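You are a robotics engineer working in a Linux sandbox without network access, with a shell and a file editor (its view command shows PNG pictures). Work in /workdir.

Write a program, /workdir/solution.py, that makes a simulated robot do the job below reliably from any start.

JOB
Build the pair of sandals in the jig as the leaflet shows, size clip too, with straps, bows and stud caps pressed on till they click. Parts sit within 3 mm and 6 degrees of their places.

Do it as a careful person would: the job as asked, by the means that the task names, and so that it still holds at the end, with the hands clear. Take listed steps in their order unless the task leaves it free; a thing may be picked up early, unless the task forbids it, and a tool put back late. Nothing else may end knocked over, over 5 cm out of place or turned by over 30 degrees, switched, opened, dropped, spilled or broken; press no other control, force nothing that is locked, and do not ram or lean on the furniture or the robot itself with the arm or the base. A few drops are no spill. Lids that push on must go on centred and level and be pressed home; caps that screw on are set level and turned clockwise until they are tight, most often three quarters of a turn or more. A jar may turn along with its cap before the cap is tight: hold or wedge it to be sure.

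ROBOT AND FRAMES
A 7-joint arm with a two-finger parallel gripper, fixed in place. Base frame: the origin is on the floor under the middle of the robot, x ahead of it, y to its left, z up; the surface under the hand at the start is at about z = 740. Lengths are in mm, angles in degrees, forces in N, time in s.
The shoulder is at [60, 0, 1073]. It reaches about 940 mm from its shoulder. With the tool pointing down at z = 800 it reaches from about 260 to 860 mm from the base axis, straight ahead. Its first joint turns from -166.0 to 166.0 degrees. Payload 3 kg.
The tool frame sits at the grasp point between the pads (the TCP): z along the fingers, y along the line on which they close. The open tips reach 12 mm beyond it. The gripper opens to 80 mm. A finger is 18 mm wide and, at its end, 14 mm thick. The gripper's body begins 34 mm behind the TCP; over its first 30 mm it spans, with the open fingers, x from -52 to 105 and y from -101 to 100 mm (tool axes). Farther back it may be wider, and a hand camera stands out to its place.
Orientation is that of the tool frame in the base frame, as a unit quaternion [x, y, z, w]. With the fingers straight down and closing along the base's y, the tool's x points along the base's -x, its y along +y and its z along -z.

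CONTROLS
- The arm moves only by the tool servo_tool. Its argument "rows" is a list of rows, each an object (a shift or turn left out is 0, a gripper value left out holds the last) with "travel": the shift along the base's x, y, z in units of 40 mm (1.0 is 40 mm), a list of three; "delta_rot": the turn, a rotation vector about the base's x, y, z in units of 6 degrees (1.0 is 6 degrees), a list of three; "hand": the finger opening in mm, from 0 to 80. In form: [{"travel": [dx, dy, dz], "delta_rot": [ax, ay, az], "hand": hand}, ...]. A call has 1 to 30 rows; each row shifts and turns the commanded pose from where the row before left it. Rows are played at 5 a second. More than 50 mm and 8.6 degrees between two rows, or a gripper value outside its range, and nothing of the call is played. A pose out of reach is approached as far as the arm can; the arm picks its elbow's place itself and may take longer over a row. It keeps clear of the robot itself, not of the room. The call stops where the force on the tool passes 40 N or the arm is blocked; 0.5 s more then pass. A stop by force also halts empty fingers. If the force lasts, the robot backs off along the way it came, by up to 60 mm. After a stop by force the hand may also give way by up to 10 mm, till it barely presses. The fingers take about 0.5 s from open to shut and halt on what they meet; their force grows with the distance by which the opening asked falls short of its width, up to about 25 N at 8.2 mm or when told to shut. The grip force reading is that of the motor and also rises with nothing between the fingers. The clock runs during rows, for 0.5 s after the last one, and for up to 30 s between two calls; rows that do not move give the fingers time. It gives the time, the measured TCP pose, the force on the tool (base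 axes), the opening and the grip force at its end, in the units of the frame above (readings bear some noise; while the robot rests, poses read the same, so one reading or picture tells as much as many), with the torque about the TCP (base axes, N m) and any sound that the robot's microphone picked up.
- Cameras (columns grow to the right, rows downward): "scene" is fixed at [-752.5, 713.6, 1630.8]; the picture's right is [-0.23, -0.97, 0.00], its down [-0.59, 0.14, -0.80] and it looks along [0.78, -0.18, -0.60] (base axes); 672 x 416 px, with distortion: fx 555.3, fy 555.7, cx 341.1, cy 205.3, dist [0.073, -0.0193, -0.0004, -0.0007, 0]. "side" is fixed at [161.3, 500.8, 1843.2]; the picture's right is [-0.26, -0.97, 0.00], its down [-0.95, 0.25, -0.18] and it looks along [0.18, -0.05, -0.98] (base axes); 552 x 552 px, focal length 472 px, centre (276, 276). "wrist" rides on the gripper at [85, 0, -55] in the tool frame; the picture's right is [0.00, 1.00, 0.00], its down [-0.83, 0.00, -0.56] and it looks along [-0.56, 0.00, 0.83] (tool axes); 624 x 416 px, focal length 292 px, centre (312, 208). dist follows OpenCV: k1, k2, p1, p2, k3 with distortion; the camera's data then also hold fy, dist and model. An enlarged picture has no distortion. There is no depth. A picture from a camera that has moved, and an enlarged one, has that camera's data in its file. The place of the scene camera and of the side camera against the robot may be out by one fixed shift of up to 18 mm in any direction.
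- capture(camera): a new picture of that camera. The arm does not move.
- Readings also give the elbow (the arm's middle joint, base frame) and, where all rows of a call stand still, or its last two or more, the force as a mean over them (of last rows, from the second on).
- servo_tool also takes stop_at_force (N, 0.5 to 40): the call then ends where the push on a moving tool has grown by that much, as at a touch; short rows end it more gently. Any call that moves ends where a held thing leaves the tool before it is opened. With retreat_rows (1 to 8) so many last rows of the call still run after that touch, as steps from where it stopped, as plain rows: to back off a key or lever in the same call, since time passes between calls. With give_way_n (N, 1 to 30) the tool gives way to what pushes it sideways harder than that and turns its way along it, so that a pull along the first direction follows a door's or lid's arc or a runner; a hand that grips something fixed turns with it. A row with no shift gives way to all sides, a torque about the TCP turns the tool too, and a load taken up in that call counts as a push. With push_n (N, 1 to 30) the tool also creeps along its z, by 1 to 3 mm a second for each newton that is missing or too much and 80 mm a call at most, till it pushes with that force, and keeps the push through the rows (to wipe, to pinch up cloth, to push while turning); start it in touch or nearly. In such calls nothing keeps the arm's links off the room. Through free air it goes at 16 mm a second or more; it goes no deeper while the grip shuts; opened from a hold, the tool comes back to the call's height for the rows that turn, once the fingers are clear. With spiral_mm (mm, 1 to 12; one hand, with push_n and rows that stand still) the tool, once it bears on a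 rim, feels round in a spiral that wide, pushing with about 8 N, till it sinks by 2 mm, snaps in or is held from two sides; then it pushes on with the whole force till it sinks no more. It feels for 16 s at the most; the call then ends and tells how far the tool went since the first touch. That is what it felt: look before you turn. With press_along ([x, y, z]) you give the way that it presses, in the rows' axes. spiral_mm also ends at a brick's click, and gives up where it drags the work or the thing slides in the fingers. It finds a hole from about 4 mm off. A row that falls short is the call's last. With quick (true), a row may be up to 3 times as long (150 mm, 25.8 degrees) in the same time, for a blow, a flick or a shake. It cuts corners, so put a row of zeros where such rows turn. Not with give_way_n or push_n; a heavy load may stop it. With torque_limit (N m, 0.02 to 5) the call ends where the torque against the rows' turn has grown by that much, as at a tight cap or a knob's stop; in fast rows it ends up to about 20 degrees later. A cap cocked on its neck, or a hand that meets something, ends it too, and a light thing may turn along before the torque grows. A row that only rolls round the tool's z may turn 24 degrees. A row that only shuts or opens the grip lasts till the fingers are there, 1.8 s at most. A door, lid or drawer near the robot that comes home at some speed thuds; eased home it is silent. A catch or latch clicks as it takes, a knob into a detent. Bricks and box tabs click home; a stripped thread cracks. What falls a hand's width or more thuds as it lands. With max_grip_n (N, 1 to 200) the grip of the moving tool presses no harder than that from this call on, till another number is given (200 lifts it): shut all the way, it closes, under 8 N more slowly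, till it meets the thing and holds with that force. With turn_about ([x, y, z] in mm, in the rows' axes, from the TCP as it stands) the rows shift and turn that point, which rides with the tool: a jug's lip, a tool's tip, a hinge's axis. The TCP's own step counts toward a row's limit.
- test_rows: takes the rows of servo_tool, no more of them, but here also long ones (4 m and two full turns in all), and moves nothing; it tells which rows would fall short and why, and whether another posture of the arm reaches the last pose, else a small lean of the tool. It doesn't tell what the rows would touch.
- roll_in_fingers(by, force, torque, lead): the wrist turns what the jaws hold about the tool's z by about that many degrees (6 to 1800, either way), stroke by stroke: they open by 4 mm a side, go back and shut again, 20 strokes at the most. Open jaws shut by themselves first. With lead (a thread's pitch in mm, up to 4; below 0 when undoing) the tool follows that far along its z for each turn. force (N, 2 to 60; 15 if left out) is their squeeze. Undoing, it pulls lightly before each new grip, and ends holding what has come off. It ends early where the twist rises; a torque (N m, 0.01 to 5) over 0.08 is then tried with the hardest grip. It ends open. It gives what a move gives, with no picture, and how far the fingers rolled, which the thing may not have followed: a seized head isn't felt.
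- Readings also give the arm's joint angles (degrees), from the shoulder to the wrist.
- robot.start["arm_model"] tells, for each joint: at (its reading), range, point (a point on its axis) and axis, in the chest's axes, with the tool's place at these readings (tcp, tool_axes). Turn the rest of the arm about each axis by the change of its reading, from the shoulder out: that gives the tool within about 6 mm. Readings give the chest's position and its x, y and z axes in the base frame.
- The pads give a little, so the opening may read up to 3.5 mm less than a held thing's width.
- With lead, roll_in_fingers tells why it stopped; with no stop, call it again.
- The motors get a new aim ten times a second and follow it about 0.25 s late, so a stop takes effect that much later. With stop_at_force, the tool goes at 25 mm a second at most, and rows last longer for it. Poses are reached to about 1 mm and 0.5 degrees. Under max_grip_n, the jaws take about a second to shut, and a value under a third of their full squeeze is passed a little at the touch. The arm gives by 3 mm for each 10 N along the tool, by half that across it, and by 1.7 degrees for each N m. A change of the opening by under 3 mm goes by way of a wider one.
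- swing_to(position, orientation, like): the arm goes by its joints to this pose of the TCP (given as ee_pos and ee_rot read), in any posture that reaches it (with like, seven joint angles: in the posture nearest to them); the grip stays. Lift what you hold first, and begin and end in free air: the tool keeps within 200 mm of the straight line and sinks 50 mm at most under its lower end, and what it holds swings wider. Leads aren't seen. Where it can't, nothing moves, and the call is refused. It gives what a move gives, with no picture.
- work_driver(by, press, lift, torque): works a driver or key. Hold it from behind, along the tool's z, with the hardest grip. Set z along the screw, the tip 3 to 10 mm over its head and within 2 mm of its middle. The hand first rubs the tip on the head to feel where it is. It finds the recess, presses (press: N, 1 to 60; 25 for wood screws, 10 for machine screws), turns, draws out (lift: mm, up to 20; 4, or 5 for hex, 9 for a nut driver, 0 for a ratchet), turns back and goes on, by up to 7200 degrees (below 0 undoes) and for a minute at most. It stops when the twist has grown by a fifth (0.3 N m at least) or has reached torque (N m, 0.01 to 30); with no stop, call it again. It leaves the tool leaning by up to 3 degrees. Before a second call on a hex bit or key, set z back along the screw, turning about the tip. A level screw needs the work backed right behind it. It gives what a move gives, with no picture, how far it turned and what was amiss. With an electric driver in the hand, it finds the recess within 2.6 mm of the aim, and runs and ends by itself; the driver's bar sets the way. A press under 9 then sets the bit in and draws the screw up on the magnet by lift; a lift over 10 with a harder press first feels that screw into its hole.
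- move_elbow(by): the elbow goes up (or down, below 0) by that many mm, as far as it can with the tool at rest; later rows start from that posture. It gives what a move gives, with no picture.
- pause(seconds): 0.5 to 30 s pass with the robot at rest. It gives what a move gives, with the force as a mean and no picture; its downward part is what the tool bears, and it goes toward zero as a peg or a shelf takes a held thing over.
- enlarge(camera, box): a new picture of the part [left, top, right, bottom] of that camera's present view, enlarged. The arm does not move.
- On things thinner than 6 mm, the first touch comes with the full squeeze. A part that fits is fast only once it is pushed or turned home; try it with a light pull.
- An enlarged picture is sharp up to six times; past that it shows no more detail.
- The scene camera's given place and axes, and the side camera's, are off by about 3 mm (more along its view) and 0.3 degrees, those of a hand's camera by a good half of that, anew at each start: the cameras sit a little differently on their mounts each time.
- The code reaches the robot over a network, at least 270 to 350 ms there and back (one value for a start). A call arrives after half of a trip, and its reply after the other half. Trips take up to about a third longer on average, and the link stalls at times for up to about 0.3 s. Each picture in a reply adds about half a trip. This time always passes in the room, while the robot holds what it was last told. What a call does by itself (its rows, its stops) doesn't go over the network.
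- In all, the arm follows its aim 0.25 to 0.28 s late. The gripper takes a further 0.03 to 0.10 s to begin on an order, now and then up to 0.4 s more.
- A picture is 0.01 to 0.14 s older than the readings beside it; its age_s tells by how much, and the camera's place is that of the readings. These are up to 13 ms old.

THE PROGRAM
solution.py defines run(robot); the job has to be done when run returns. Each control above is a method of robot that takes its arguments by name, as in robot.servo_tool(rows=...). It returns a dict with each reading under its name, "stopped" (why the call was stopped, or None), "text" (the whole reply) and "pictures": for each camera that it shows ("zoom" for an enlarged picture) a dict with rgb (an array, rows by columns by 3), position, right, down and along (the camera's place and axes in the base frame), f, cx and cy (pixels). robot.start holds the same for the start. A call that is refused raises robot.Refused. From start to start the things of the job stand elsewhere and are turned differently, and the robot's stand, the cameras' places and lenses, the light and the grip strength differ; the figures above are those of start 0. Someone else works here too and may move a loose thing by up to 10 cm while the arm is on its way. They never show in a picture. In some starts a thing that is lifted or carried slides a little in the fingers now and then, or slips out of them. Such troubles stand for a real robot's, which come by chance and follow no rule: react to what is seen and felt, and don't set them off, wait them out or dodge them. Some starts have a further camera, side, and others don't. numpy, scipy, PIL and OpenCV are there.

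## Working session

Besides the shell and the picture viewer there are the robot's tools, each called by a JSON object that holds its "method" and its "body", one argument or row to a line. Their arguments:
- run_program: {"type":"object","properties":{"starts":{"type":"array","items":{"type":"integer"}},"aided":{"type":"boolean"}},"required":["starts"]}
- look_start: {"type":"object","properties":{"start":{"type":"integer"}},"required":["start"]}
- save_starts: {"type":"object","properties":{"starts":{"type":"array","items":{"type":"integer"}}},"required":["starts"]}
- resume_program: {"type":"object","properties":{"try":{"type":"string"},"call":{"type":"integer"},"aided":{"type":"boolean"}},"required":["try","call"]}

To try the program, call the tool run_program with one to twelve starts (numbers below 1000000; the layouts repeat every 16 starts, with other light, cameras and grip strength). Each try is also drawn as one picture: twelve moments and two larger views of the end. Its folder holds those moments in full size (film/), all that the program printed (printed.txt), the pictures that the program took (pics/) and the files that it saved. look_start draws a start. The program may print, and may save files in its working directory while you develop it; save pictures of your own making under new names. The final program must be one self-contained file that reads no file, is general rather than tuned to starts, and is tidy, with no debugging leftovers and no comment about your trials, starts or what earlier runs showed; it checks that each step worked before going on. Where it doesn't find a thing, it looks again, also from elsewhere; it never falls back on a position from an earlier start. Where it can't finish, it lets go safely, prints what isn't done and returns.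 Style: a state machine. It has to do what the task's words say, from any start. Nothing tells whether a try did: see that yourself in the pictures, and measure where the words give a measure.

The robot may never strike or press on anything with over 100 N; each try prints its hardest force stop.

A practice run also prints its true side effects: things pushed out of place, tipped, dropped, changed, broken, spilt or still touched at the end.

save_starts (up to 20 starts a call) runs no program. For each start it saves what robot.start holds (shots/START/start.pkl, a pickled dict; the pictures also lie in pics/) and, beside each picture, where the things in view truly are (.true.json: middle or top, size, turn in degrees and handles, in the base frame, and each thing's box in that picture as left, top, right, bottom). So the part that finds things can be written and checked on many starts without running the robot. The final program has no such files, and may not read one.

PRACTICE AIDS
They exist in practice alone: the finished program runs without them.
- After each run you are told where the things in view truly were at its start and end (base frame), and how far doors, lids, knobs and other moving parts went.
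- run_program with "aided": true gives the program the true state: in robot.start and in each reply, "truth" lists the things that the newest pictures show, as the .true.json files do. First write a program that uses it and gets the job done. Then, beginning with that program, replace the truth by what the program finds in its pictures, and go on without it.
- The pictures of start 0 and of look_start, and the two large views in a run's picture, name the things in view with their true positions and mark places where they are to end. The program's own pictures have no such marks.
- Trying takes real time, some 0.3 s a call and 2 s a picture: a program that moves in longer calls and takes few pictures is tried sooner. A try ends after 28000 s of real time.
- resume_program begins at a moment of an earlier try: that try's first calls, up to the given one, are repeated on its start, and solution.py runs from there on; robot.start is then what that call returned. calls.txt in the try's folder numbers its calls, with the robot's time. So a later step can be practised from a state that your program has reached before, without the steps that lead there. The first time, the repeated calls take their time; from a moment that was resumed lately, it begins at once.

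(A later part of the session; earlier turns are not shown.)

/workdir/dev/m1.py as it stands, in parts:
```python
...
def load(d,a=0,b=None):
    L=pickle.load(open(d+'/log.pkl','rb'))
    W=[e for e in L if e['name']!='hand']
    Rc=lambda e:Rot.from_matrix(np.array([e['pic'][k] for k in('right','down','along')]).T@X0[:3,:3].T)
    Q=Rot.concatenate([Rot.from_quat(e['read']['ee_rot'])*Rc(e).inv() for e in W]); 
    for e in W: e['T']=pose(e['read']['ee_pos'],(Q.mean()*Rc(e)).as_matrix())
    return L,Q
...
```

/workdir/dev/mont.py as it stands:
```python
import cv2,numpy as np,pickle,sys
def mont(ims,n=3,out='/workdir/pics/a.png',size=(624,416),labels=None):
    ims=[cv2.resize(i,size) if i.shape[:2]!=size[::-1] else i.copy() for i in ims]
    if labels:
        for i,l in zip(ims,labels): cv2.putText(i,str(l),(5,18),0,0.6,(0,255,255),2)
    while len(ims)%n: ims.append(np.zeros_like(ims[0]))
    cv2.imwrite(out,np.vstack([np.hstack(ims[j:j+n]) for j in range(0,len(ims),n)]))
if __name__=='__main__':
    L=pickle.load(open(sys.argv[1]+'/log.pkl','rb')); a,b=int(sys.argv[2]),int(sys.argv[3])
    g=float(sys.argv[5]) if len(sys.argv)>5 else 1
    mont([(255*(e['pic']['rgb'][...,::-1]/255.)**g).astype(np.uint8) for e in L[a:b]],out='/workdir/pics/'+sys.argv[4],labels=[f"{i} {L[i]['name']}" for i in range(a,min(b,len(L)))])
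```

View /workdir/pics/a.png

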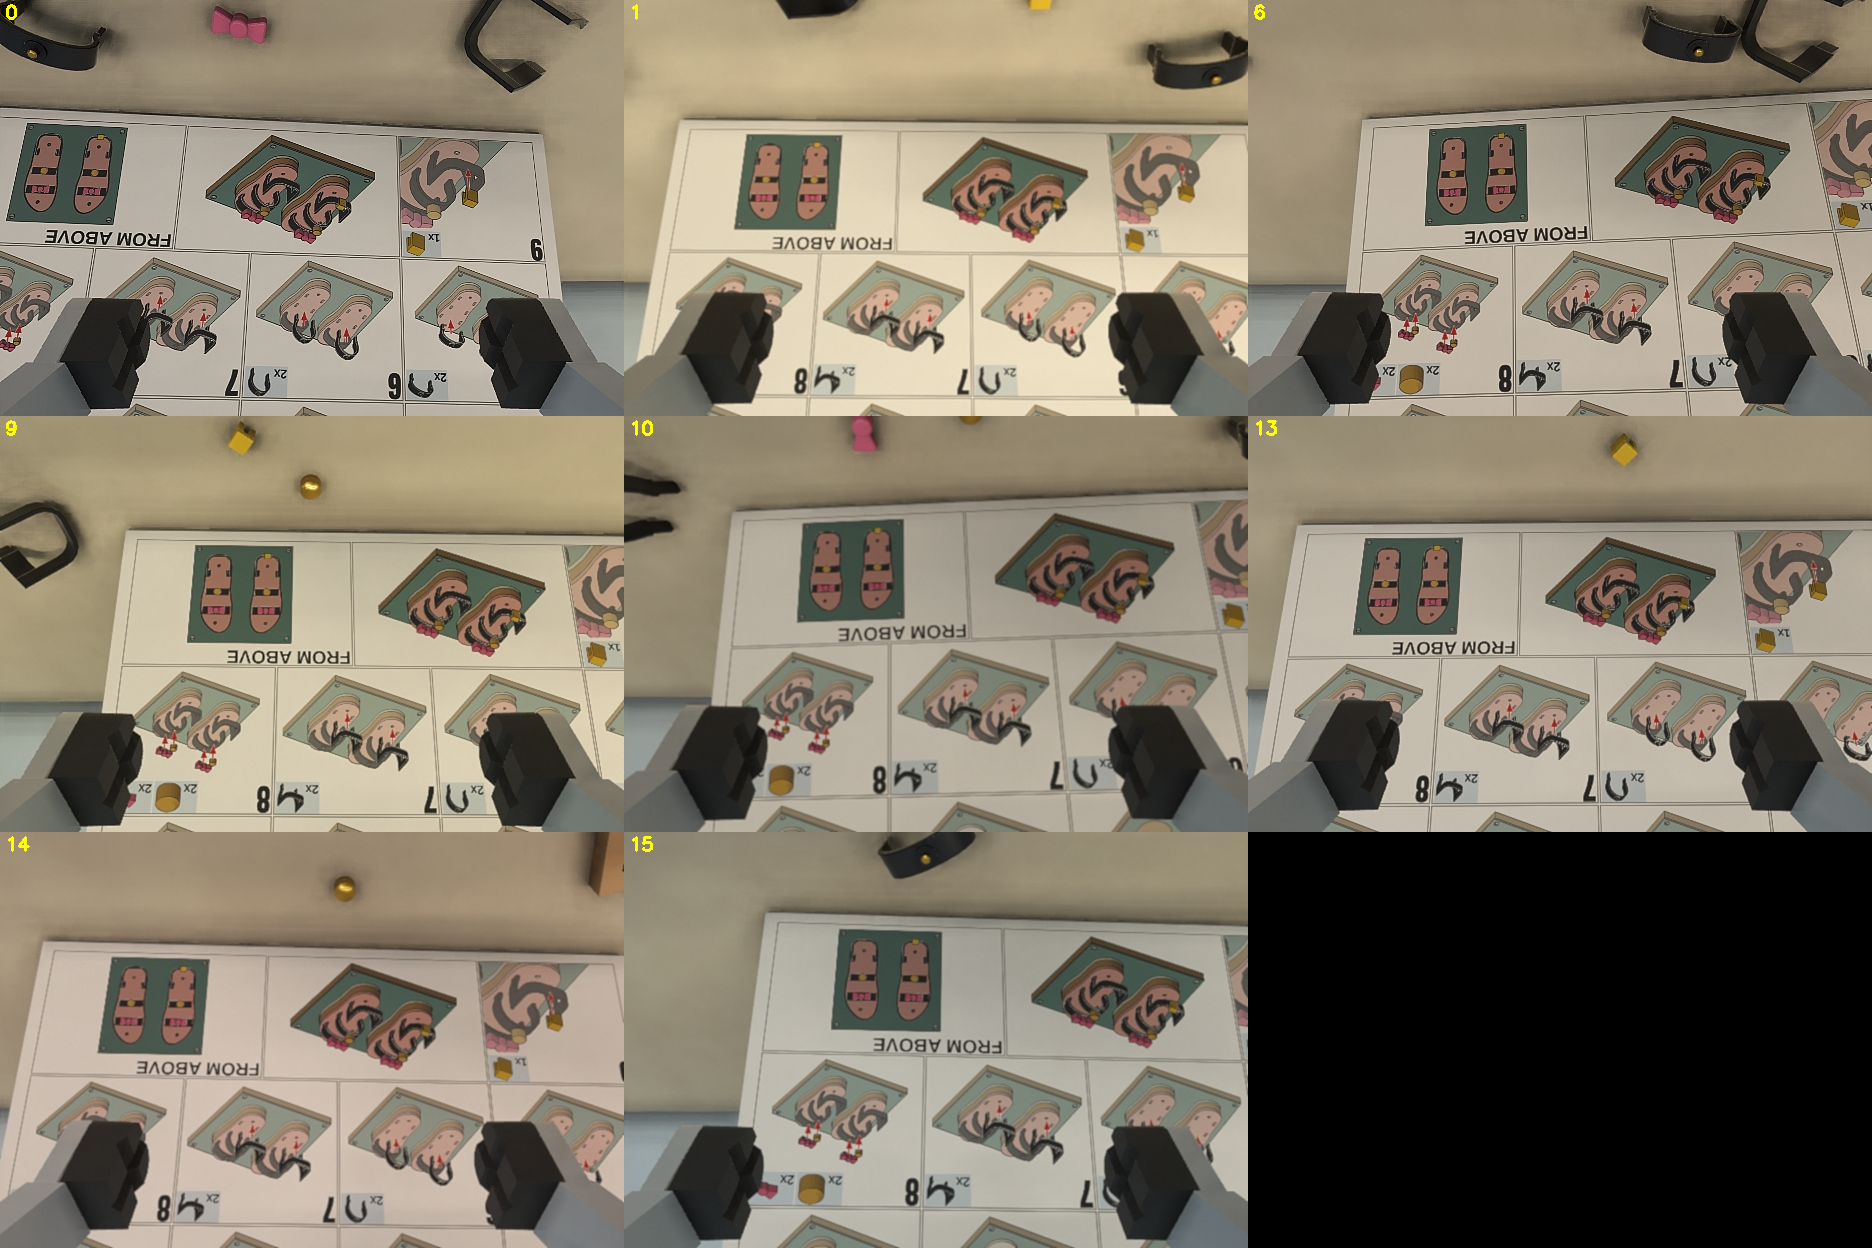

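View /workdir/pics/b.png

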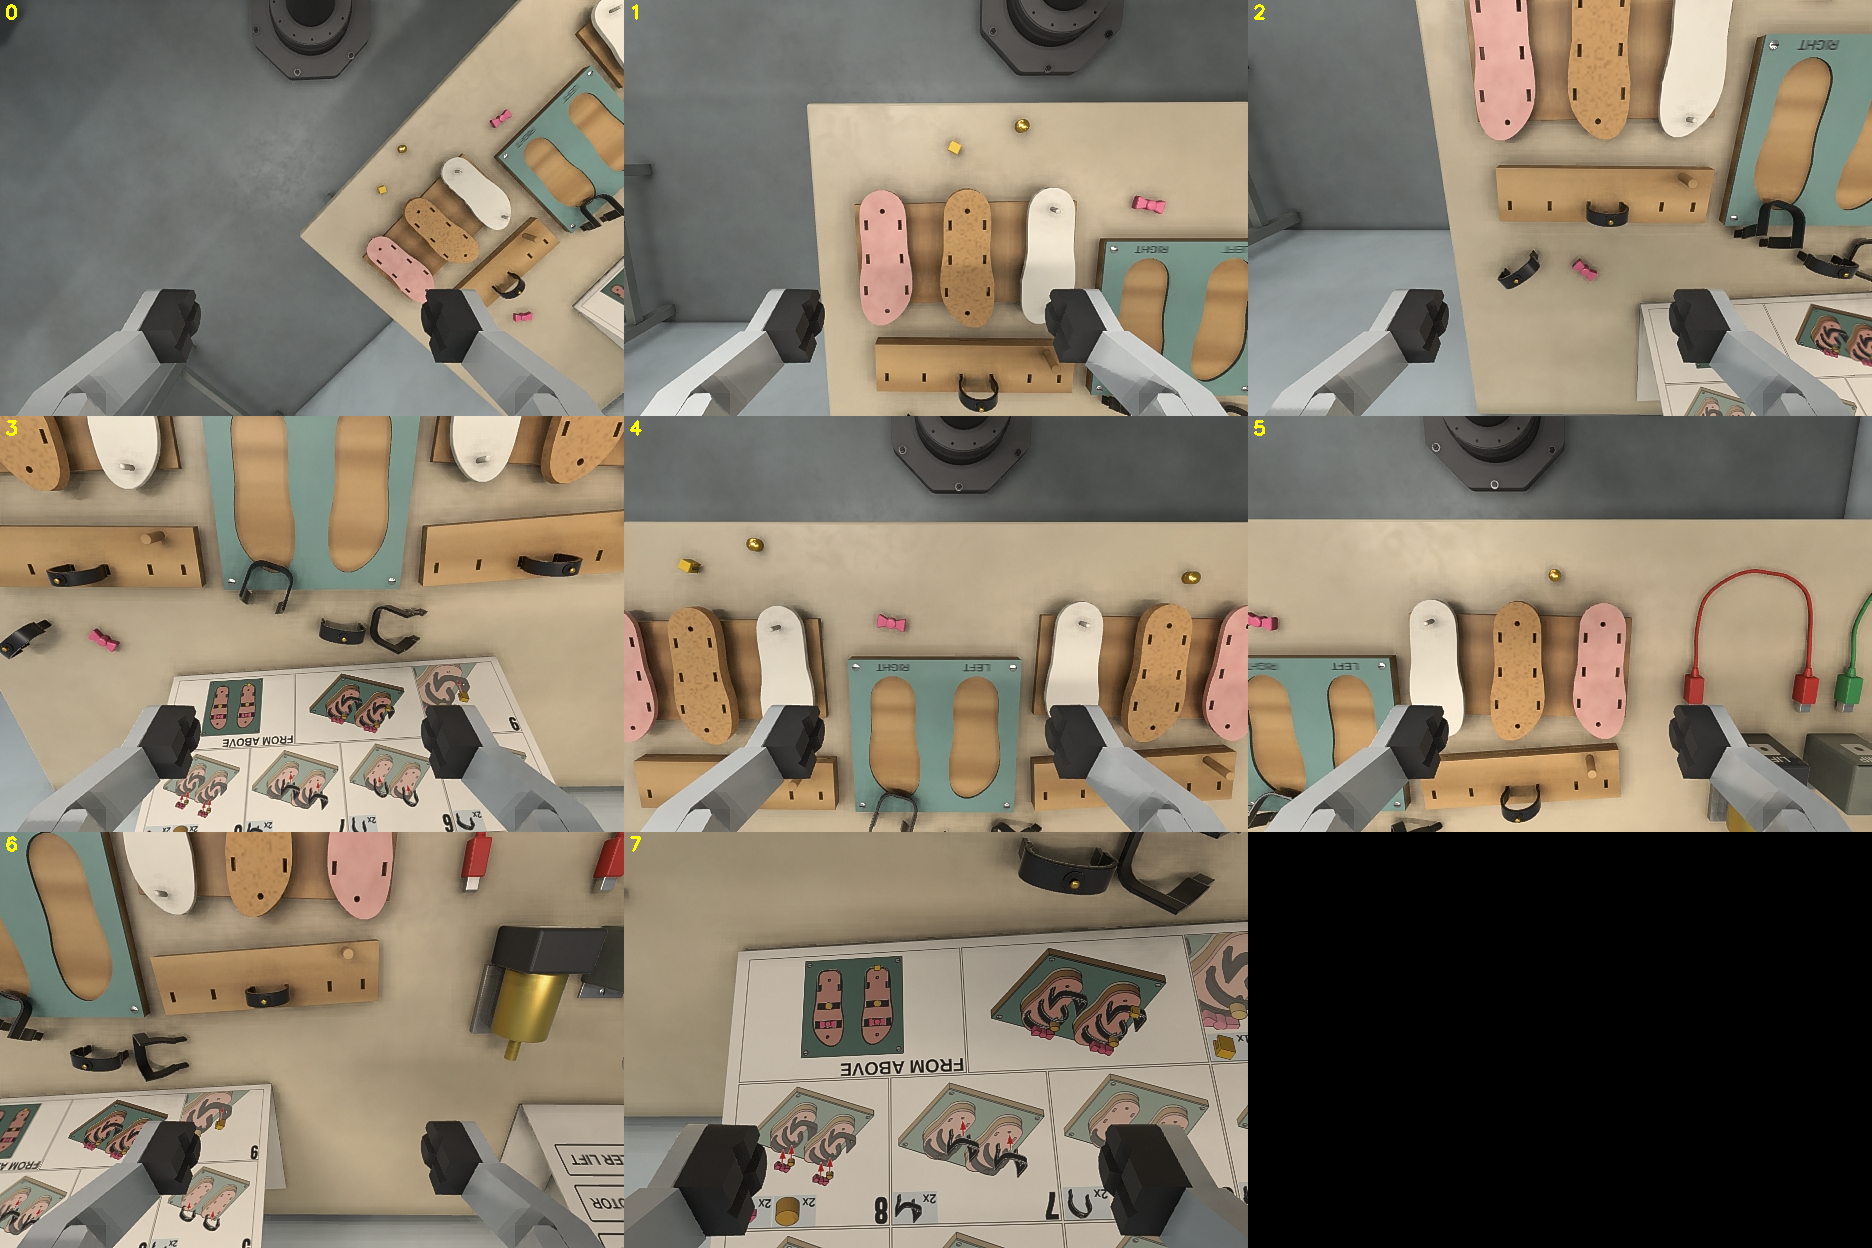

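```bash
cd /workdir && cat dev/m1.py | head -60; echo ------; cat dev/m3.py | head -80; echo -----; cat dev/m4.py | head -40
```

```text
import pickle, numpy as np, cv2
from scipy.spatial.transform import Rotation as Rot
from scipy.optimize import least_squares
from scipy.ndimage import map_coordinates, gaussian_filter1d
np.set_printoptions(suppress=True,precision=2,linewidth=150)
def pose(p=(0,0,0),R=None):
    T=np.eye(4);T[:3,3]=p
    if R is not None:T[:3,:3]=R
    return T
def tw(x): return pose(x[:3],Rot.from_rotvec(np.radians(x[3:6])).as_matrix())
def ap(T,P): return P@T[:3,:3].T+T[:3,3]
a=np.arctan2(85,125)
X0=pose((85,0,-55),np.array([[0,1,0],[-np.cos(a),0,-np.sin(a)],[-np.sin(a),0,np.cos(a)]]).T)
def load(d,a=0,b=None):
    L=pickle.load(open(d+'/log.pkl','rb'))
    W=[e for e in L if e['name']!='hand']
    Rc=lambda e:Rot.from_matrix(np.array([e['pic'][k] for k in('right','down','along')]).T@X0[:3,:3].T)
    Q=Rot.concatenate([Rot.from_quat(e['read']['ee_rot'])*Rc(e).inv() for e in W]); 
    for e in W: e['T']=pose(e['read']['ee_pos'],(Q.mean()*Rc(e)).as_matrix())
    return L,Q
def proj(e,X,P):
    q=ap(np.linalg.inv(e['T']@X),P);p=e['pic']
    return q[:,:2]/q[:,2:]*p['f']+[p['cx']-.5,p['cy']-.5]
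def back(e,X,uv,z):
    p=e['pic'];C=e['T']@X
    d=np.c_[(uv-[p['cx']-.5,p['cy']-.5])/p['f'],np.ones(len(uv))]@C[:3,:3].T
    return C[:3,3]+d*((z-C[2,3])/d[:,2:])
def edges(e,uv,n,reach,wfun=None):
    s=np.arange(-reach,reach+.01,.5); g=uv[:,None]+n[:,None]*s[None,:,None]
    pr=cv2.remap((300*(e['pic']['rgb']/255.)**2.2).astype(np.float32),g[...,0].astype(np.float32),g[...,1].astype(np.float32),cv2.INTER_LINEAR)
    d=gaussian_filter1d(pr,2,axis=1,order=1)
    m=np.linalg.norm(d,axis=2) if wfun is None else d@np.array(wfun,float)
    k=np.clip(m.argmax(1),1,len(s)-2);i=np.arange(len(k));a,b,c=m[i,k-1],m[i,k],m[i,k+1]
    o=s[k]+.5*np.clip(.5*(a-c)/np.minimum(a-2*b+c,-1e-6),-1,1)
    ok=(uv[:,0]>reach)&(uv[:,0]<623-reach)&(uv[:,1]>reach)&(uv[:,1]<415-reach)&(b>0.7)
    return uv+n*o[:,None],ok
if __name__=='__main__':
    L,Q=load('runs/003_start3'); print('Q',np.degrees(Q.as_rotvec()).mean(0),np.degrees(Q.as_rotvec()).std(0))
    W=L[2:]; A=np.vstack([np.c_[e['T'][:3,:3],np.eye(3)] for e in W]); y=np.concatenate([e['pic']['position']-e['T'][:3,3] for e in W])
    s=np.linalg.lstsq(A,y,rcond=None)[0];print('reported mount, base shift',s,(A@s-y).std())
    V=L[2:8]
    e=L[7];im=e['pic']['rgb'].astype(int);m=((im[...,1]-im[...,0])>10).astype(np.uint8)
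    cs,h=cv2.findContours(m,cv2.RETR_CCOMP,cv2.CHAIN_APPROX_NONE);cs=sorted(cs,key=cv2.contourArea)[::-1]
    for c in cs[:3]: print(cv2.minAreaRect(back(e,X0,c[:,0].astype(float),755)[:,:2].astype(np.float32)))
    r=cv2.minAreaRect(back(e,X0,cs[0][:,0].astype(float),755)[:,:2].astype(np.float32))
    x=np.r_[r[0],755,-45,max(r[1])/2,min(r[1])/2,np.zeros(6)]
    t=np.linspace(-.97,.97,40);U=np.r_[np.c_[t,t*0-1],np.c_[t*0+1,t],np.c_[-t,t*0+1],np.c_[t*0-1,-t]];D=np.repeat([[1,0],[0,1],[-1,0],[0,-1]],40,0)
    f=lambda x,U:ap(tw([x[0],x[1],x[2],0,0,x[3]]),np.c_[U*x[4:6],U[:,0]*0])
    for reach in(14,6,3,3):
        C=[]
        for e in V:
            X=tw(x[6:])@X0;uv=proj(e,X,f(x,U));d=proj(e,X,f(x,U+D*.01))-uv;n=np.c_[-d[:,1],d[:,0]];n/=np.linalg.norm(n,axis=1)[:,None]
            E,ok=edges(e,uv,n,reach,(1,-.5,-.5));C.append((e,U[ok],n[ok],E[ok]))
        res=lambda x:[((proj(e,tw(x[6:])@X0,f(x,u))-E)*n).sum(1) for e,u,n,E in C]
        s=least_squares(lambda x:np.concatenate(res(x)),x,loss='cauchy',f_scale=reach/8);x=s.x;print(x,[round(np.median(abs(r)),2) for r in res(x)])
    print(np.sqrt(np.diag(np.linalg.inv(s.jac.T@s.jac)))); print((tw(x[6:])@X0)[:3,3])
    ims=[cv2.resize(pickle.load(open(f'shots/{i}/start.pkl','rb'))['pictures']['wrist']['rgb'][295:375,130:215,::-1],None,fx=3,fy=3,interpolation=0) for i in range(12)]
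    cv2.imwrite('pics/a.png',np.vstack([np.hstack(ims[:6]),np.hstack(ims[6:])]))
------
from m1 import *
from mont import mont
L=load('runs/003_start3')[0];L2=load('runs/007_start3')[0];L4=load('runs/004_start3')[0]
Rc=lambda e:Rot.from_matrix(np.array([e['pic'][k] for k in('right','down','along')]).T@X0[:3,:3].T).as_matrix()
for e in L[2:]+L2+L4[:5]: e['T']=pose(e['pic']['position']-Rc(e)@X0[:3,3],Rc(e))
X=X0@tw([-1.2,0.2,3.76,0.04,0.07,0.25])
def sil(e,S,T,step=3,X=X):
    """index pairs, fractions and normals of points on the outline of convex solids"""
    m=np.zeros((416,624),np.uint8);H=[];o=0;UV=[]
    for s in S:
        uv=proj(e,X,ap(T,s));h=cv2.convexHull(uv.astype(np.float32),returnPoints=False)[:,0]
        cv2.fillConvexPoly(m,np.round(uv[h]*16).astype(np.int32),1,shift=4);H.append(np.c_[h,np.roll(h,-1)]+o);o+=len(s);UV.append(uv)
    H=np.vstack(H);UV=np.vstack(UV);d=UV[H[:,1]]-UV[H[:,0]];l=np.linalg.norm(d,axis=1);k=np.round(l/step).astype(int)
    i=np.repeat(np.arange(len(H)),k);t=(np.arange(len(i))-np.repeat(np.cumsum(k)-k,k)+.5)/k[i]
    uv=UV[H[i,0]]+d[i]*t[:,None];n=np.c_[d[i,1],-d[i,0]]/l[i,None];ok=np.ones(len(i),bool)
    for r in(2,5):
        q=np.round(uv+n*r).astype(int).clip(0,[623,415]);ok&=m[q[:,1],q[:,0]]==0
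    return H[i[ok]],t[ok],uv[ok],n[ok]
def fit(build,th,groups,reaches=(14,8,5,3,3),sig=2.,out='a.png',tilt=None,wfun=None):
    th0=np.array(th,float);nt=len(th0);V=[(g,e) for g,(T,es) in enumerate(groups) for e in es];ng=len(groups)
    x=np.r_[th0,np.zeros(6*ng+3*len(V))]
    Tv=lambda x,j:pose(x[nt+6*ng+3*j:][:3])@groups[V[j][0]][0]@tw(x[nt+6*V[j][0]:][:6])
    for reach in reaches:
        C=[]
        for j,(g,e) in enumerate(V):
            H,t,uv,n=sil(e,build(x[:nt]),Tv(x,j));E,ok=edges(e,uv,n,reach,wfun);C.append((H[ok],t[ok,None],n[ok],E[ok]))
        def res(x):
            P=np.vstack(build(x[:nt]))
            return [((proj(V[j][1],X,ap(Tv(x,j),P[H[:,0]]*(1-t)+P[H[:,1]]*t))-E)*n).sum(1) for j,(H,t,n,E) in enumerate(C)]
        for it in range(4):
            r=np.concatenate(res(x));w=1/np.sqrt(1+(r/(reach/5))**2)
            J=np.array([(np.concatenate(res(x+1e-3*np.eye(len(x))[k]))-r)/1e-3 for k in range(len(x))]).T
            pr=np.r_[np.ones(nt)*2/sig,np.tile([.01,.01,.01,tilt or .01,tilt or .01,.3],ng),np.ones(3*len(V))*15]
            x=x-np.linalg.lstsq(np.r_[J*w[:,None],np.diag(pr)],np.r_[r*w,pr*(x-np.r_[th0,np.zeros(len(x)-nt)])],rcond=None)[0]
    print('theta',np.round(x[:nt],2).tolist());print('res',np.array([np.median(abs(r)) for r in res(x)]))
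    for g in range(ng):
        T=groups[g][0]@tw(x[nt+6*g:][:6]);print('pose',T[:3,3],Rot.from_matrix(T[:3,:3]).as_euler('ZXY',degrees=True),'lowest',ap(T,np.vstack(build(x[:nt])))[:,2].min().round(2))
    ims=[]
    for j,(g,e) in enumerate(V):
        im=(255*(e['pic']['rgb'][...,::-1]/255)**.7).astype(np.uint8);uv=np.round(sil(e,build(x[:nt]),Tv(x,j),2)[2]).astype(int).clip(0,[623,415]);im[uv[:,1],uv[:,0]]=(0,0,255);ims.append(im)
    return x[:nt],ims
def box(x0,x1,y0,y1,z0,z1): return np.array([[x,y,z] for x in(x0,x1) for y in(y0,y1) for z in(z0,z1)],float)
def lathe(prof,n=20):
    a=np.arange(n)*2*np.pi/n;return np.vstack([np.c_[r*np.cos(a),r*np.sin(a),a*0+z] for r,z in prof])
def tab(c,t,w,h,cx,cy,cz): return np.r_[box(c-t/2,c+t/2,-w/2,w/2,cz,h),box(c-t/2+cx,c+t/2-cx,-w/2+cy,w/2-cy,0,0)[::2]]
def band(P,t):
    d=np.diff(P,axis=0);d/=np.linalg.norm(d,axis=1)[:,None];n=np.c_[d[:,1],-d[:,0]]*t/2
    return [np.array([P[i]-n[i],P[i]+n[i],P[i+1]-n[i],P[i+1]+n[i]]+([P[i+1]-n[i+1],P[i+1]+n[i+1]] if i+1<len(n) else [])) for i in range(len(n))]
def arch(th):
    c,t,w,h,cx,cy,cz,bt,bw,rb,zb,rs,zs,cs,top=th[:15]
    P=np.r_[[[c,h]],np.reshape(th[15:],(-1,2)),[[0,top]]]
    S=[tab(c,t,w,h,cx,cy,cz)]+[np.array([[x,y,z] for x,z in q for y in(-bw/2,bw/2)]) for q in band(P,bt)]
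    return S+[s*[-1,1,1] for s in S]+[lathe([(rb,top),(rb,zb)]),lathe([(rs,zb),(rs,zs-cs),(rs-cs,zs)])]
def heel(th):
    c,t,w,h,cx,cy,cz,bt,bw,z0,z1,xw,yb=th[:13]
    P=np.r_[[[c,h]],np.reshape(th[13:19],(-1,2)),[[xw,z0]]]
    S=[tab(c,t,w,h,cx,cy,cz)]+[np.array([[x,y,z] for x,z in q for y in(-bw/2,bw/2)]) for q in band(P,bt)]
    P=np.r_[[[xw,bw/2],[xw,th[19]]],np.reshape(th[21:],(-1,2)),[[th[20],yb],[0,yb]]]
    S+=[np.array([[x,y,z] for x,y in q for z in(z0,z1)]) for q in band(P,bt)]
    return S+[s*[-1,1,1] for s in S]
def E(p,yaw,tilt=0): return pose(p,Rot.from_euler('ZX',[yaw,tilt],degrees=True).as_matrix())
if __name__=='__main__':
    a=np.radians([0,15,30,45,60,75]);dk=(.58,.58,.58)
    th,i1=fit(arch,[22.5,2.6,10,14,.7,1,1.5,2.6,16,5.5,39,2.2,44,.7,36.5,22.5,17.5,25.2,21]+list(np.c_[25.2*np.cos(a)**.9,24+12.5*np.sin(a)].ravel()),
        [(E([499,698,739.8],155),L2[28:33]),(E([744,437,739.8],-10),L[31:33])],reaches=(14,10,8,5,3,3),tilt=30,wfun=dk)
    th,i2=fit(arch,[18.5,2.6,10,14,.7,1,1.5,2.6,14,5.5,51,2.2,56,.7,48.5,18.5,17.5,20.5,23]+list(np.c_[21.2*np.cos(a),29+19.5*np.sin(a)].ravel()),
        [(E([298,725,745.8],-46),L[23:26]+[L2[33],L2[17],L2[18]])],reaches=(14,10,8,5,3,3),wfun=dk)
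    def H(c,yaw): return E(c,yaw,49)@pose([0,15,-25.5])
    th,i3=fit(heel,[18,2.6,10,14,.7,1,1.5,2.6,14,39,51,22.7,-35.7,18,17,21,25,22.7,34,-24,11,21,-30,17,-34],
        [(H([383,712,748],134),L2[23:28]),(H([679,506,748],-117),L[26:30])],reaches=(24,14,10,8,5,3,3),wfun=dk)
    mont([i1[0],i1[1],i2[0],i2[3],i3[0],i3[6]])
-----
from m3 import *
dk=(.58,.58,.58)
th,i1=fit(lambda t:arch(np.r_[t[:9],7,t[9],2.5,t[10],.8,t[11:]]),[22.8,3,10,14,.8,1,1.6,3,16,40,44,37.65, 22.8, 17.68, 25.28, 22.04, 25.14, 25.76, 22.94, 30.07, 19.09, 33.21, 13.68, 35.61, 7.11, 37.12],
        [(E([499.4,698.5,740],154.76),L2[28:33]),(E([743.86,437.18,740.1],-10.33),L[31:33])],reaches=(5,3,3),tilt=30,wfun=dk)
th,i2=fit(lambda t:arch(np.r_[t[0],3,10,14,.8,1,1.6,t[1:3],6,t[3],2.5,t[4],.8,t[5:]]),[18.5,3,14,52,56,49.7,18.5,17.5,21.1,25,21.1,30.6,20.2,35.4,18.3,39.9,15.2,43.6,11.5,46.5,5.9,48.9],
        [(E([298.4,724.8,746],-45.6),L[23:26]+[L2[33],L2[17],L2[18]])],reaches=(5,3,3),wfun=dk)
th,i3=fit(heel,[18,3,10,14,.8,1,1.6,3,14,39,50.8,22.5,-36,18,17,21,25,22.5,33,-23.4,10.8,21.1,-28.8,16.7,-33.7],
        [(E([362.6,691.2,742.7],134.35,49.06),L2[23:28]),(E([705,493.1,742.9],-117,49.1),L[26:30])],reaches=(5,3,3),wfun=dk)
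def bow(t):
    L_,W,w0,h,r,H,c,c2,z0=t
    o=[(4,w0),(L_-1.6,W),(L_-.5,W-.45),(L_,W-1.5)];i=[(4,w0-c),(L_-1.6,W-c),(L_-c,W-1.5)]
    s=np.array([[x,k*y,z] for k in(-1,1) for q,zs in((o,(z0+c,h-c)),(i,(z0,h))) for x,y in q for z in zs])
    return [s,s*[-1,1,1],lathe([(r,0),(r,H-c2),(r-.3*c2,H-.3*c2),(r-c2,H)])]
th,i4=fit(bow,[16,7.5,3.7,8,5.8,11,.6,2,0],[(E([411,321.3,740],-37),L[18:21])],reaches=(14,10,8,5,3,3),tilt=30,wfun=(0,1,0),sig=.7)
cap=lambda t:[lathe([(t[0],0),(t[0],t[1]),(6,t[2]),(4.5,t[3]),(2.3,t[4])])]
th,i5=fit(cap,[7,8,9.3,10.5,11.3],[(E([309,401.5,740],0),L[21:23]+L[3:8])],reaches=(8,5,3,3),tilt=30,wfun=(-.3,-.3,1),sig=.5)
def clip(t):
    a,b,g,h,H,c=t
    leg=np.r_[box(-a,a,g,b,1.2,h),box(-a,a,g+.8,b,0,0)]
    return [leg,leg*[1,-1,1],np.r_[box(-a,a,-b,b,h,H-c),box(-a+c,a-c,-b+c,b-c,H,H)]]
th,i6=fit(clip,[6,5.5,2,11,14,.5],[(E([476,237.3,740],115),L[14:18]+[L2[34]])],reaches=(14,10,8,5,3,3),tilt=30,wfun=(-.2,0,1))
def sole(t): return [box(k*x-t[6],k*x+t[6],y-t[7],y+t[7],0,0)[::2] for x,y in np.reshape(t[:6],(3,2)) for k in(-1,1)]+[lathe([(t[8],0)])+[t[10]*(k>0),k*t[9],0] for k in(-1,1)]
th,i7=fit(sole,[22.8,32,18.5,-5,18,-43,2,5.5,2.9,57.5,0],[(E([668,194.3,765],-44),L[12:14]),(E([603,257.3,772],-44),L[10:12]),(E([182,593.3,772],-43),L2[19:21]),(E([116,654.3,765],-43),L2[19:21])],reaches=(10,8,5,3,3),wfun=dk,tilt=30)
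mont([i4[0],i4[2],i5[0],i6[0],i7[0],i7[3]])
```

```bash
cd /workdir && python3 - <<'E'
import pickle,sys,numpy as np,json,glob,cv2
sys.path.insert(0,'dev')
from mont import mont
# top-down ortho views from the scene camera for the 16 layouts, in table frame
ims=[]
for s in range(16):
    st=pickle.load(open(f'shots/{s}/start.pkl','rb'))
    T={}
    for f in glob.glob(f'shots/{s}/pics/*.true.json'):
        d=json.load(open(f))
        for t in (d if isinstance(d,list) else d.get('things',[])): T[(t['name'],tuple(t['centre']))]=t
    T=list(T.values())
    ins=np.array([t['centre'] for t in T if t['name']=='instep strap']); mid=np.array([t['centre'] for t in T if t['name']=='cork midsole'])
    J=(ins.mean(0)*.72+mid.mean(0)*.28)
    P=st['pictures'].get('side') or st['pictures']['scene']
    xs,ys=np.meshgrid(np.linspace(-600,600,624),np.linspace(400,-400,416))
    c,sn=np.cos(np.radians(-45)),np.sin(np.radians(-45))
    X=np.stack([J[0]+c*xs-sn*ys,J[1]+sn*xs+c*ys,xs*0+748],-1)
    q=(X-P['position'])@np.array([P['right'],P['down'],P['along']]).T
    x,y=q[...,0]/q[...,2],q[...,1]/q[...,2]
    if 'dist' in P:
        k=P['dist'];r=x*x+y*y;g=1+k[0]*r+k[1]*r*r;x*=g;y*=g
    ims.append(cv2.remap(P['rgb'][...,::-1].copy(),(x*P['f']+P['cx']).astype('f'),(y*P['f']+P['cy']).astype('f'),2))
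    print(s,J.round(),st['ee_pos'],list(st['pictures']),st['chest position'],[ (t['centre'],t['yaw'],t['tilt']) for t in T if t['name']=='heel strap'])
mont(ims[:8],3,'pics/a.png',labels=range(8));mont(ims[8:],3,'pics/b.png',labels=range(8,16))
print(st['arm_model'])
E
```

```text
0 [315. 486. 772.] [218.5, 388.4, 1028.8] ['scene', 'wrist', 'side'] [0.2, -0.1, 1073.2] [([341.0, 639.0, 748.0], 24.0, 49), ([703.0, 394.0, 748.0], -115.0, 49)]
1 [597. 277. 772.] [509.3, -106.1, 1055.2] ['scene', 'wrist', 'side'] [0.1, 0.0, 1073.0] [([527.0, 507.0, 748.0], -78.0, 49), ([728.0, 258.0, 750.0], -172.0, 51)]
2 [591. 413. 772.] [479.1, 288.4, 980.4] ['scene', 'wrist', 'side'] [-0.1, 0.1, 1072.9] [([509.0, 671.0, 748.0], -74.0, 49), ([818.0, 398.0, 748.0], 146.0, 49)]
3 [477. 514. 772.] [380.8, 273.1, 997.8] ['scene', 'wrist', 'side'] [0.1, -0.1, 1073.1] [([383.0, 713.0, 748.0], 134.0, 49), ([679.0, 507.0, 748.0], -117.0, 49)]
4 [491. 512. 772.] [88.4, 525.5, 1055.9] ['scene', 'wrist', 'side'] [-0.0, 0.0, 1072.9] [([375.0, 814.0, 748.0], 44.0, 49), ([701.0, 461.0, 748.0], -44.0, 49)]
5 [525. 416. 772.] [353.0, 433.5, 1067.1] ['scene', 'wrist', 'side'] [0.0, -0.0, 1073.0] [([358.0, 799.0, 748.0], -116.0, 49), ([679.0, 437.0, 748.0], -46.0, 49)]
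6 [564. 451. 772.] [459.0, -16.6, 997.8] ['scene', 'wrist', 'side'] [0.0, -0.1, 1072.9] [([572.0, 608.0, 748.0], 40.0, 49), ([648.0, 465.0, 755.0], -65.0, 32)]
7 [461. 418. 772.] [508.7, 182.6, 1040.5] ['scene', 'wrist', 'side'] [0.1, -0.2, 1073.0] [([303.0, 750.0, 748.0], 49.0, 49), ([836.0, 247.0, 748.0], 114.0, 49)]
8 [556. 385. 772.] [356.4, 329.0, 1047.4] ['scene', 'wrist', 'side'] [-0.3, -0.1, 1073.1] [([513.0, 681.0, 748.0], -39.0, 49), ([579.0, 555.0, 748.0], -145.0, 49)]
9 [387. 483. 772.] [355.0, 432.9, 1085.5] ['scene', 'wrist', 'side'] [0.1, 0.0, 1073.0] [([117.0, 812.0, 748.0], -14.0, 49), ([690.0, 443.0, 748.0], -132.0, 49)]
10 [389. 557. 772.] [108.0, 521.1, 1054.8] ['scene', 'wrist', 'side'] [-0.2, 0.1, 1072.9] [([269.0, 794.0, 756.0], -30.0, 31), ([677.0, 497.0, 748.0], 16.0, 49)]
11 [446. 482. 772.] [160.7, 441.0, 1013.4] ['scene', 'wrist', 'side'] [-0.1, 0.2, 1072.9] [([418.0, 704.0, 748.0], -52.0, 49), ([754.0, 342.0, 748.0], 66.0, 49)]
12 [511. 428. 772.] [468.9, 247.9, 1054.1] ['scene', 'wrist', 'side'] [-0.0, 0.2, 1072.9] [([521.0, 597.0, 748.0], -15.0, 49), ([657.0, 442.0, 748.0], 179.0, 49)]
13 [466. 427. 772.] [146.9, 453.4, 1043.3] ['scene', 'wrist', 'side'] [0.1, 0.2, 1073.0] [([303.0, 737.0, 748.0], -44.0, 49), ([313.0, 372.0, 755.0], 169.0, 32)]
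14 [245. 572. 772.] [425.3, 363.9, 980.8] ['scene', 'wrist', 'side'] [0.1, -0.1, 1073.0] [([251.0, 642.0, 755.0], -40.0, 32), ([585.0, 444.0, 748.0], -14.0, 49)]
15 [497. 454. 772.] [413.9, 327.2, 1063.7] ['scene', 'wrist', 'side'] [0.1, 0.1, 1072.9] [([384.0, 721.0, 748.0], 78.0, 49), ([600.0, 358.0, 756.0], 139.0, 31)]
{'at': [42.7, -10.65, 0.05, 131.81, 0.01, 58.83, 42.74], 'range': [[-164.0, 164.0], [-99.0, 99.0], [-164.0, 164.0], [6.0, 174.0], [-164.0, 164.0], [-33.0, 179.0], [-209.0, 119.0]], 'point': [[60.0, 0.0, 0.0], [60.0, 0.0, 0.0], [17.1, -39.6, 310.6], [76.6, 15.4, 325.8], [349.3, 267.5, 197.7], [349.3, 267.5, 197.7], [413.9, 327.2, 90.7]], 'axis': [[0.0, 0.0, 1.0], [-0.6782, 0.7349, 0.0], [-0.1358, -0.1253, 0.9828], [-0.6788, 0.7343, -0.0001], [0.6284, 0.5808, -0.5175], [-0.6788, 0.7344, -0.0001], [0.0001, 0.0, -1.0]], 'slides': [False, False, False, False, False, False, False], 'tcp': [413.9, 327.2, -9.3], 'tool_axes': [[-1.0, -0.0001, -0.0001], [-0.0001, 1.0, 0.0], [0.0001, 0.0, -1.0]]}
```

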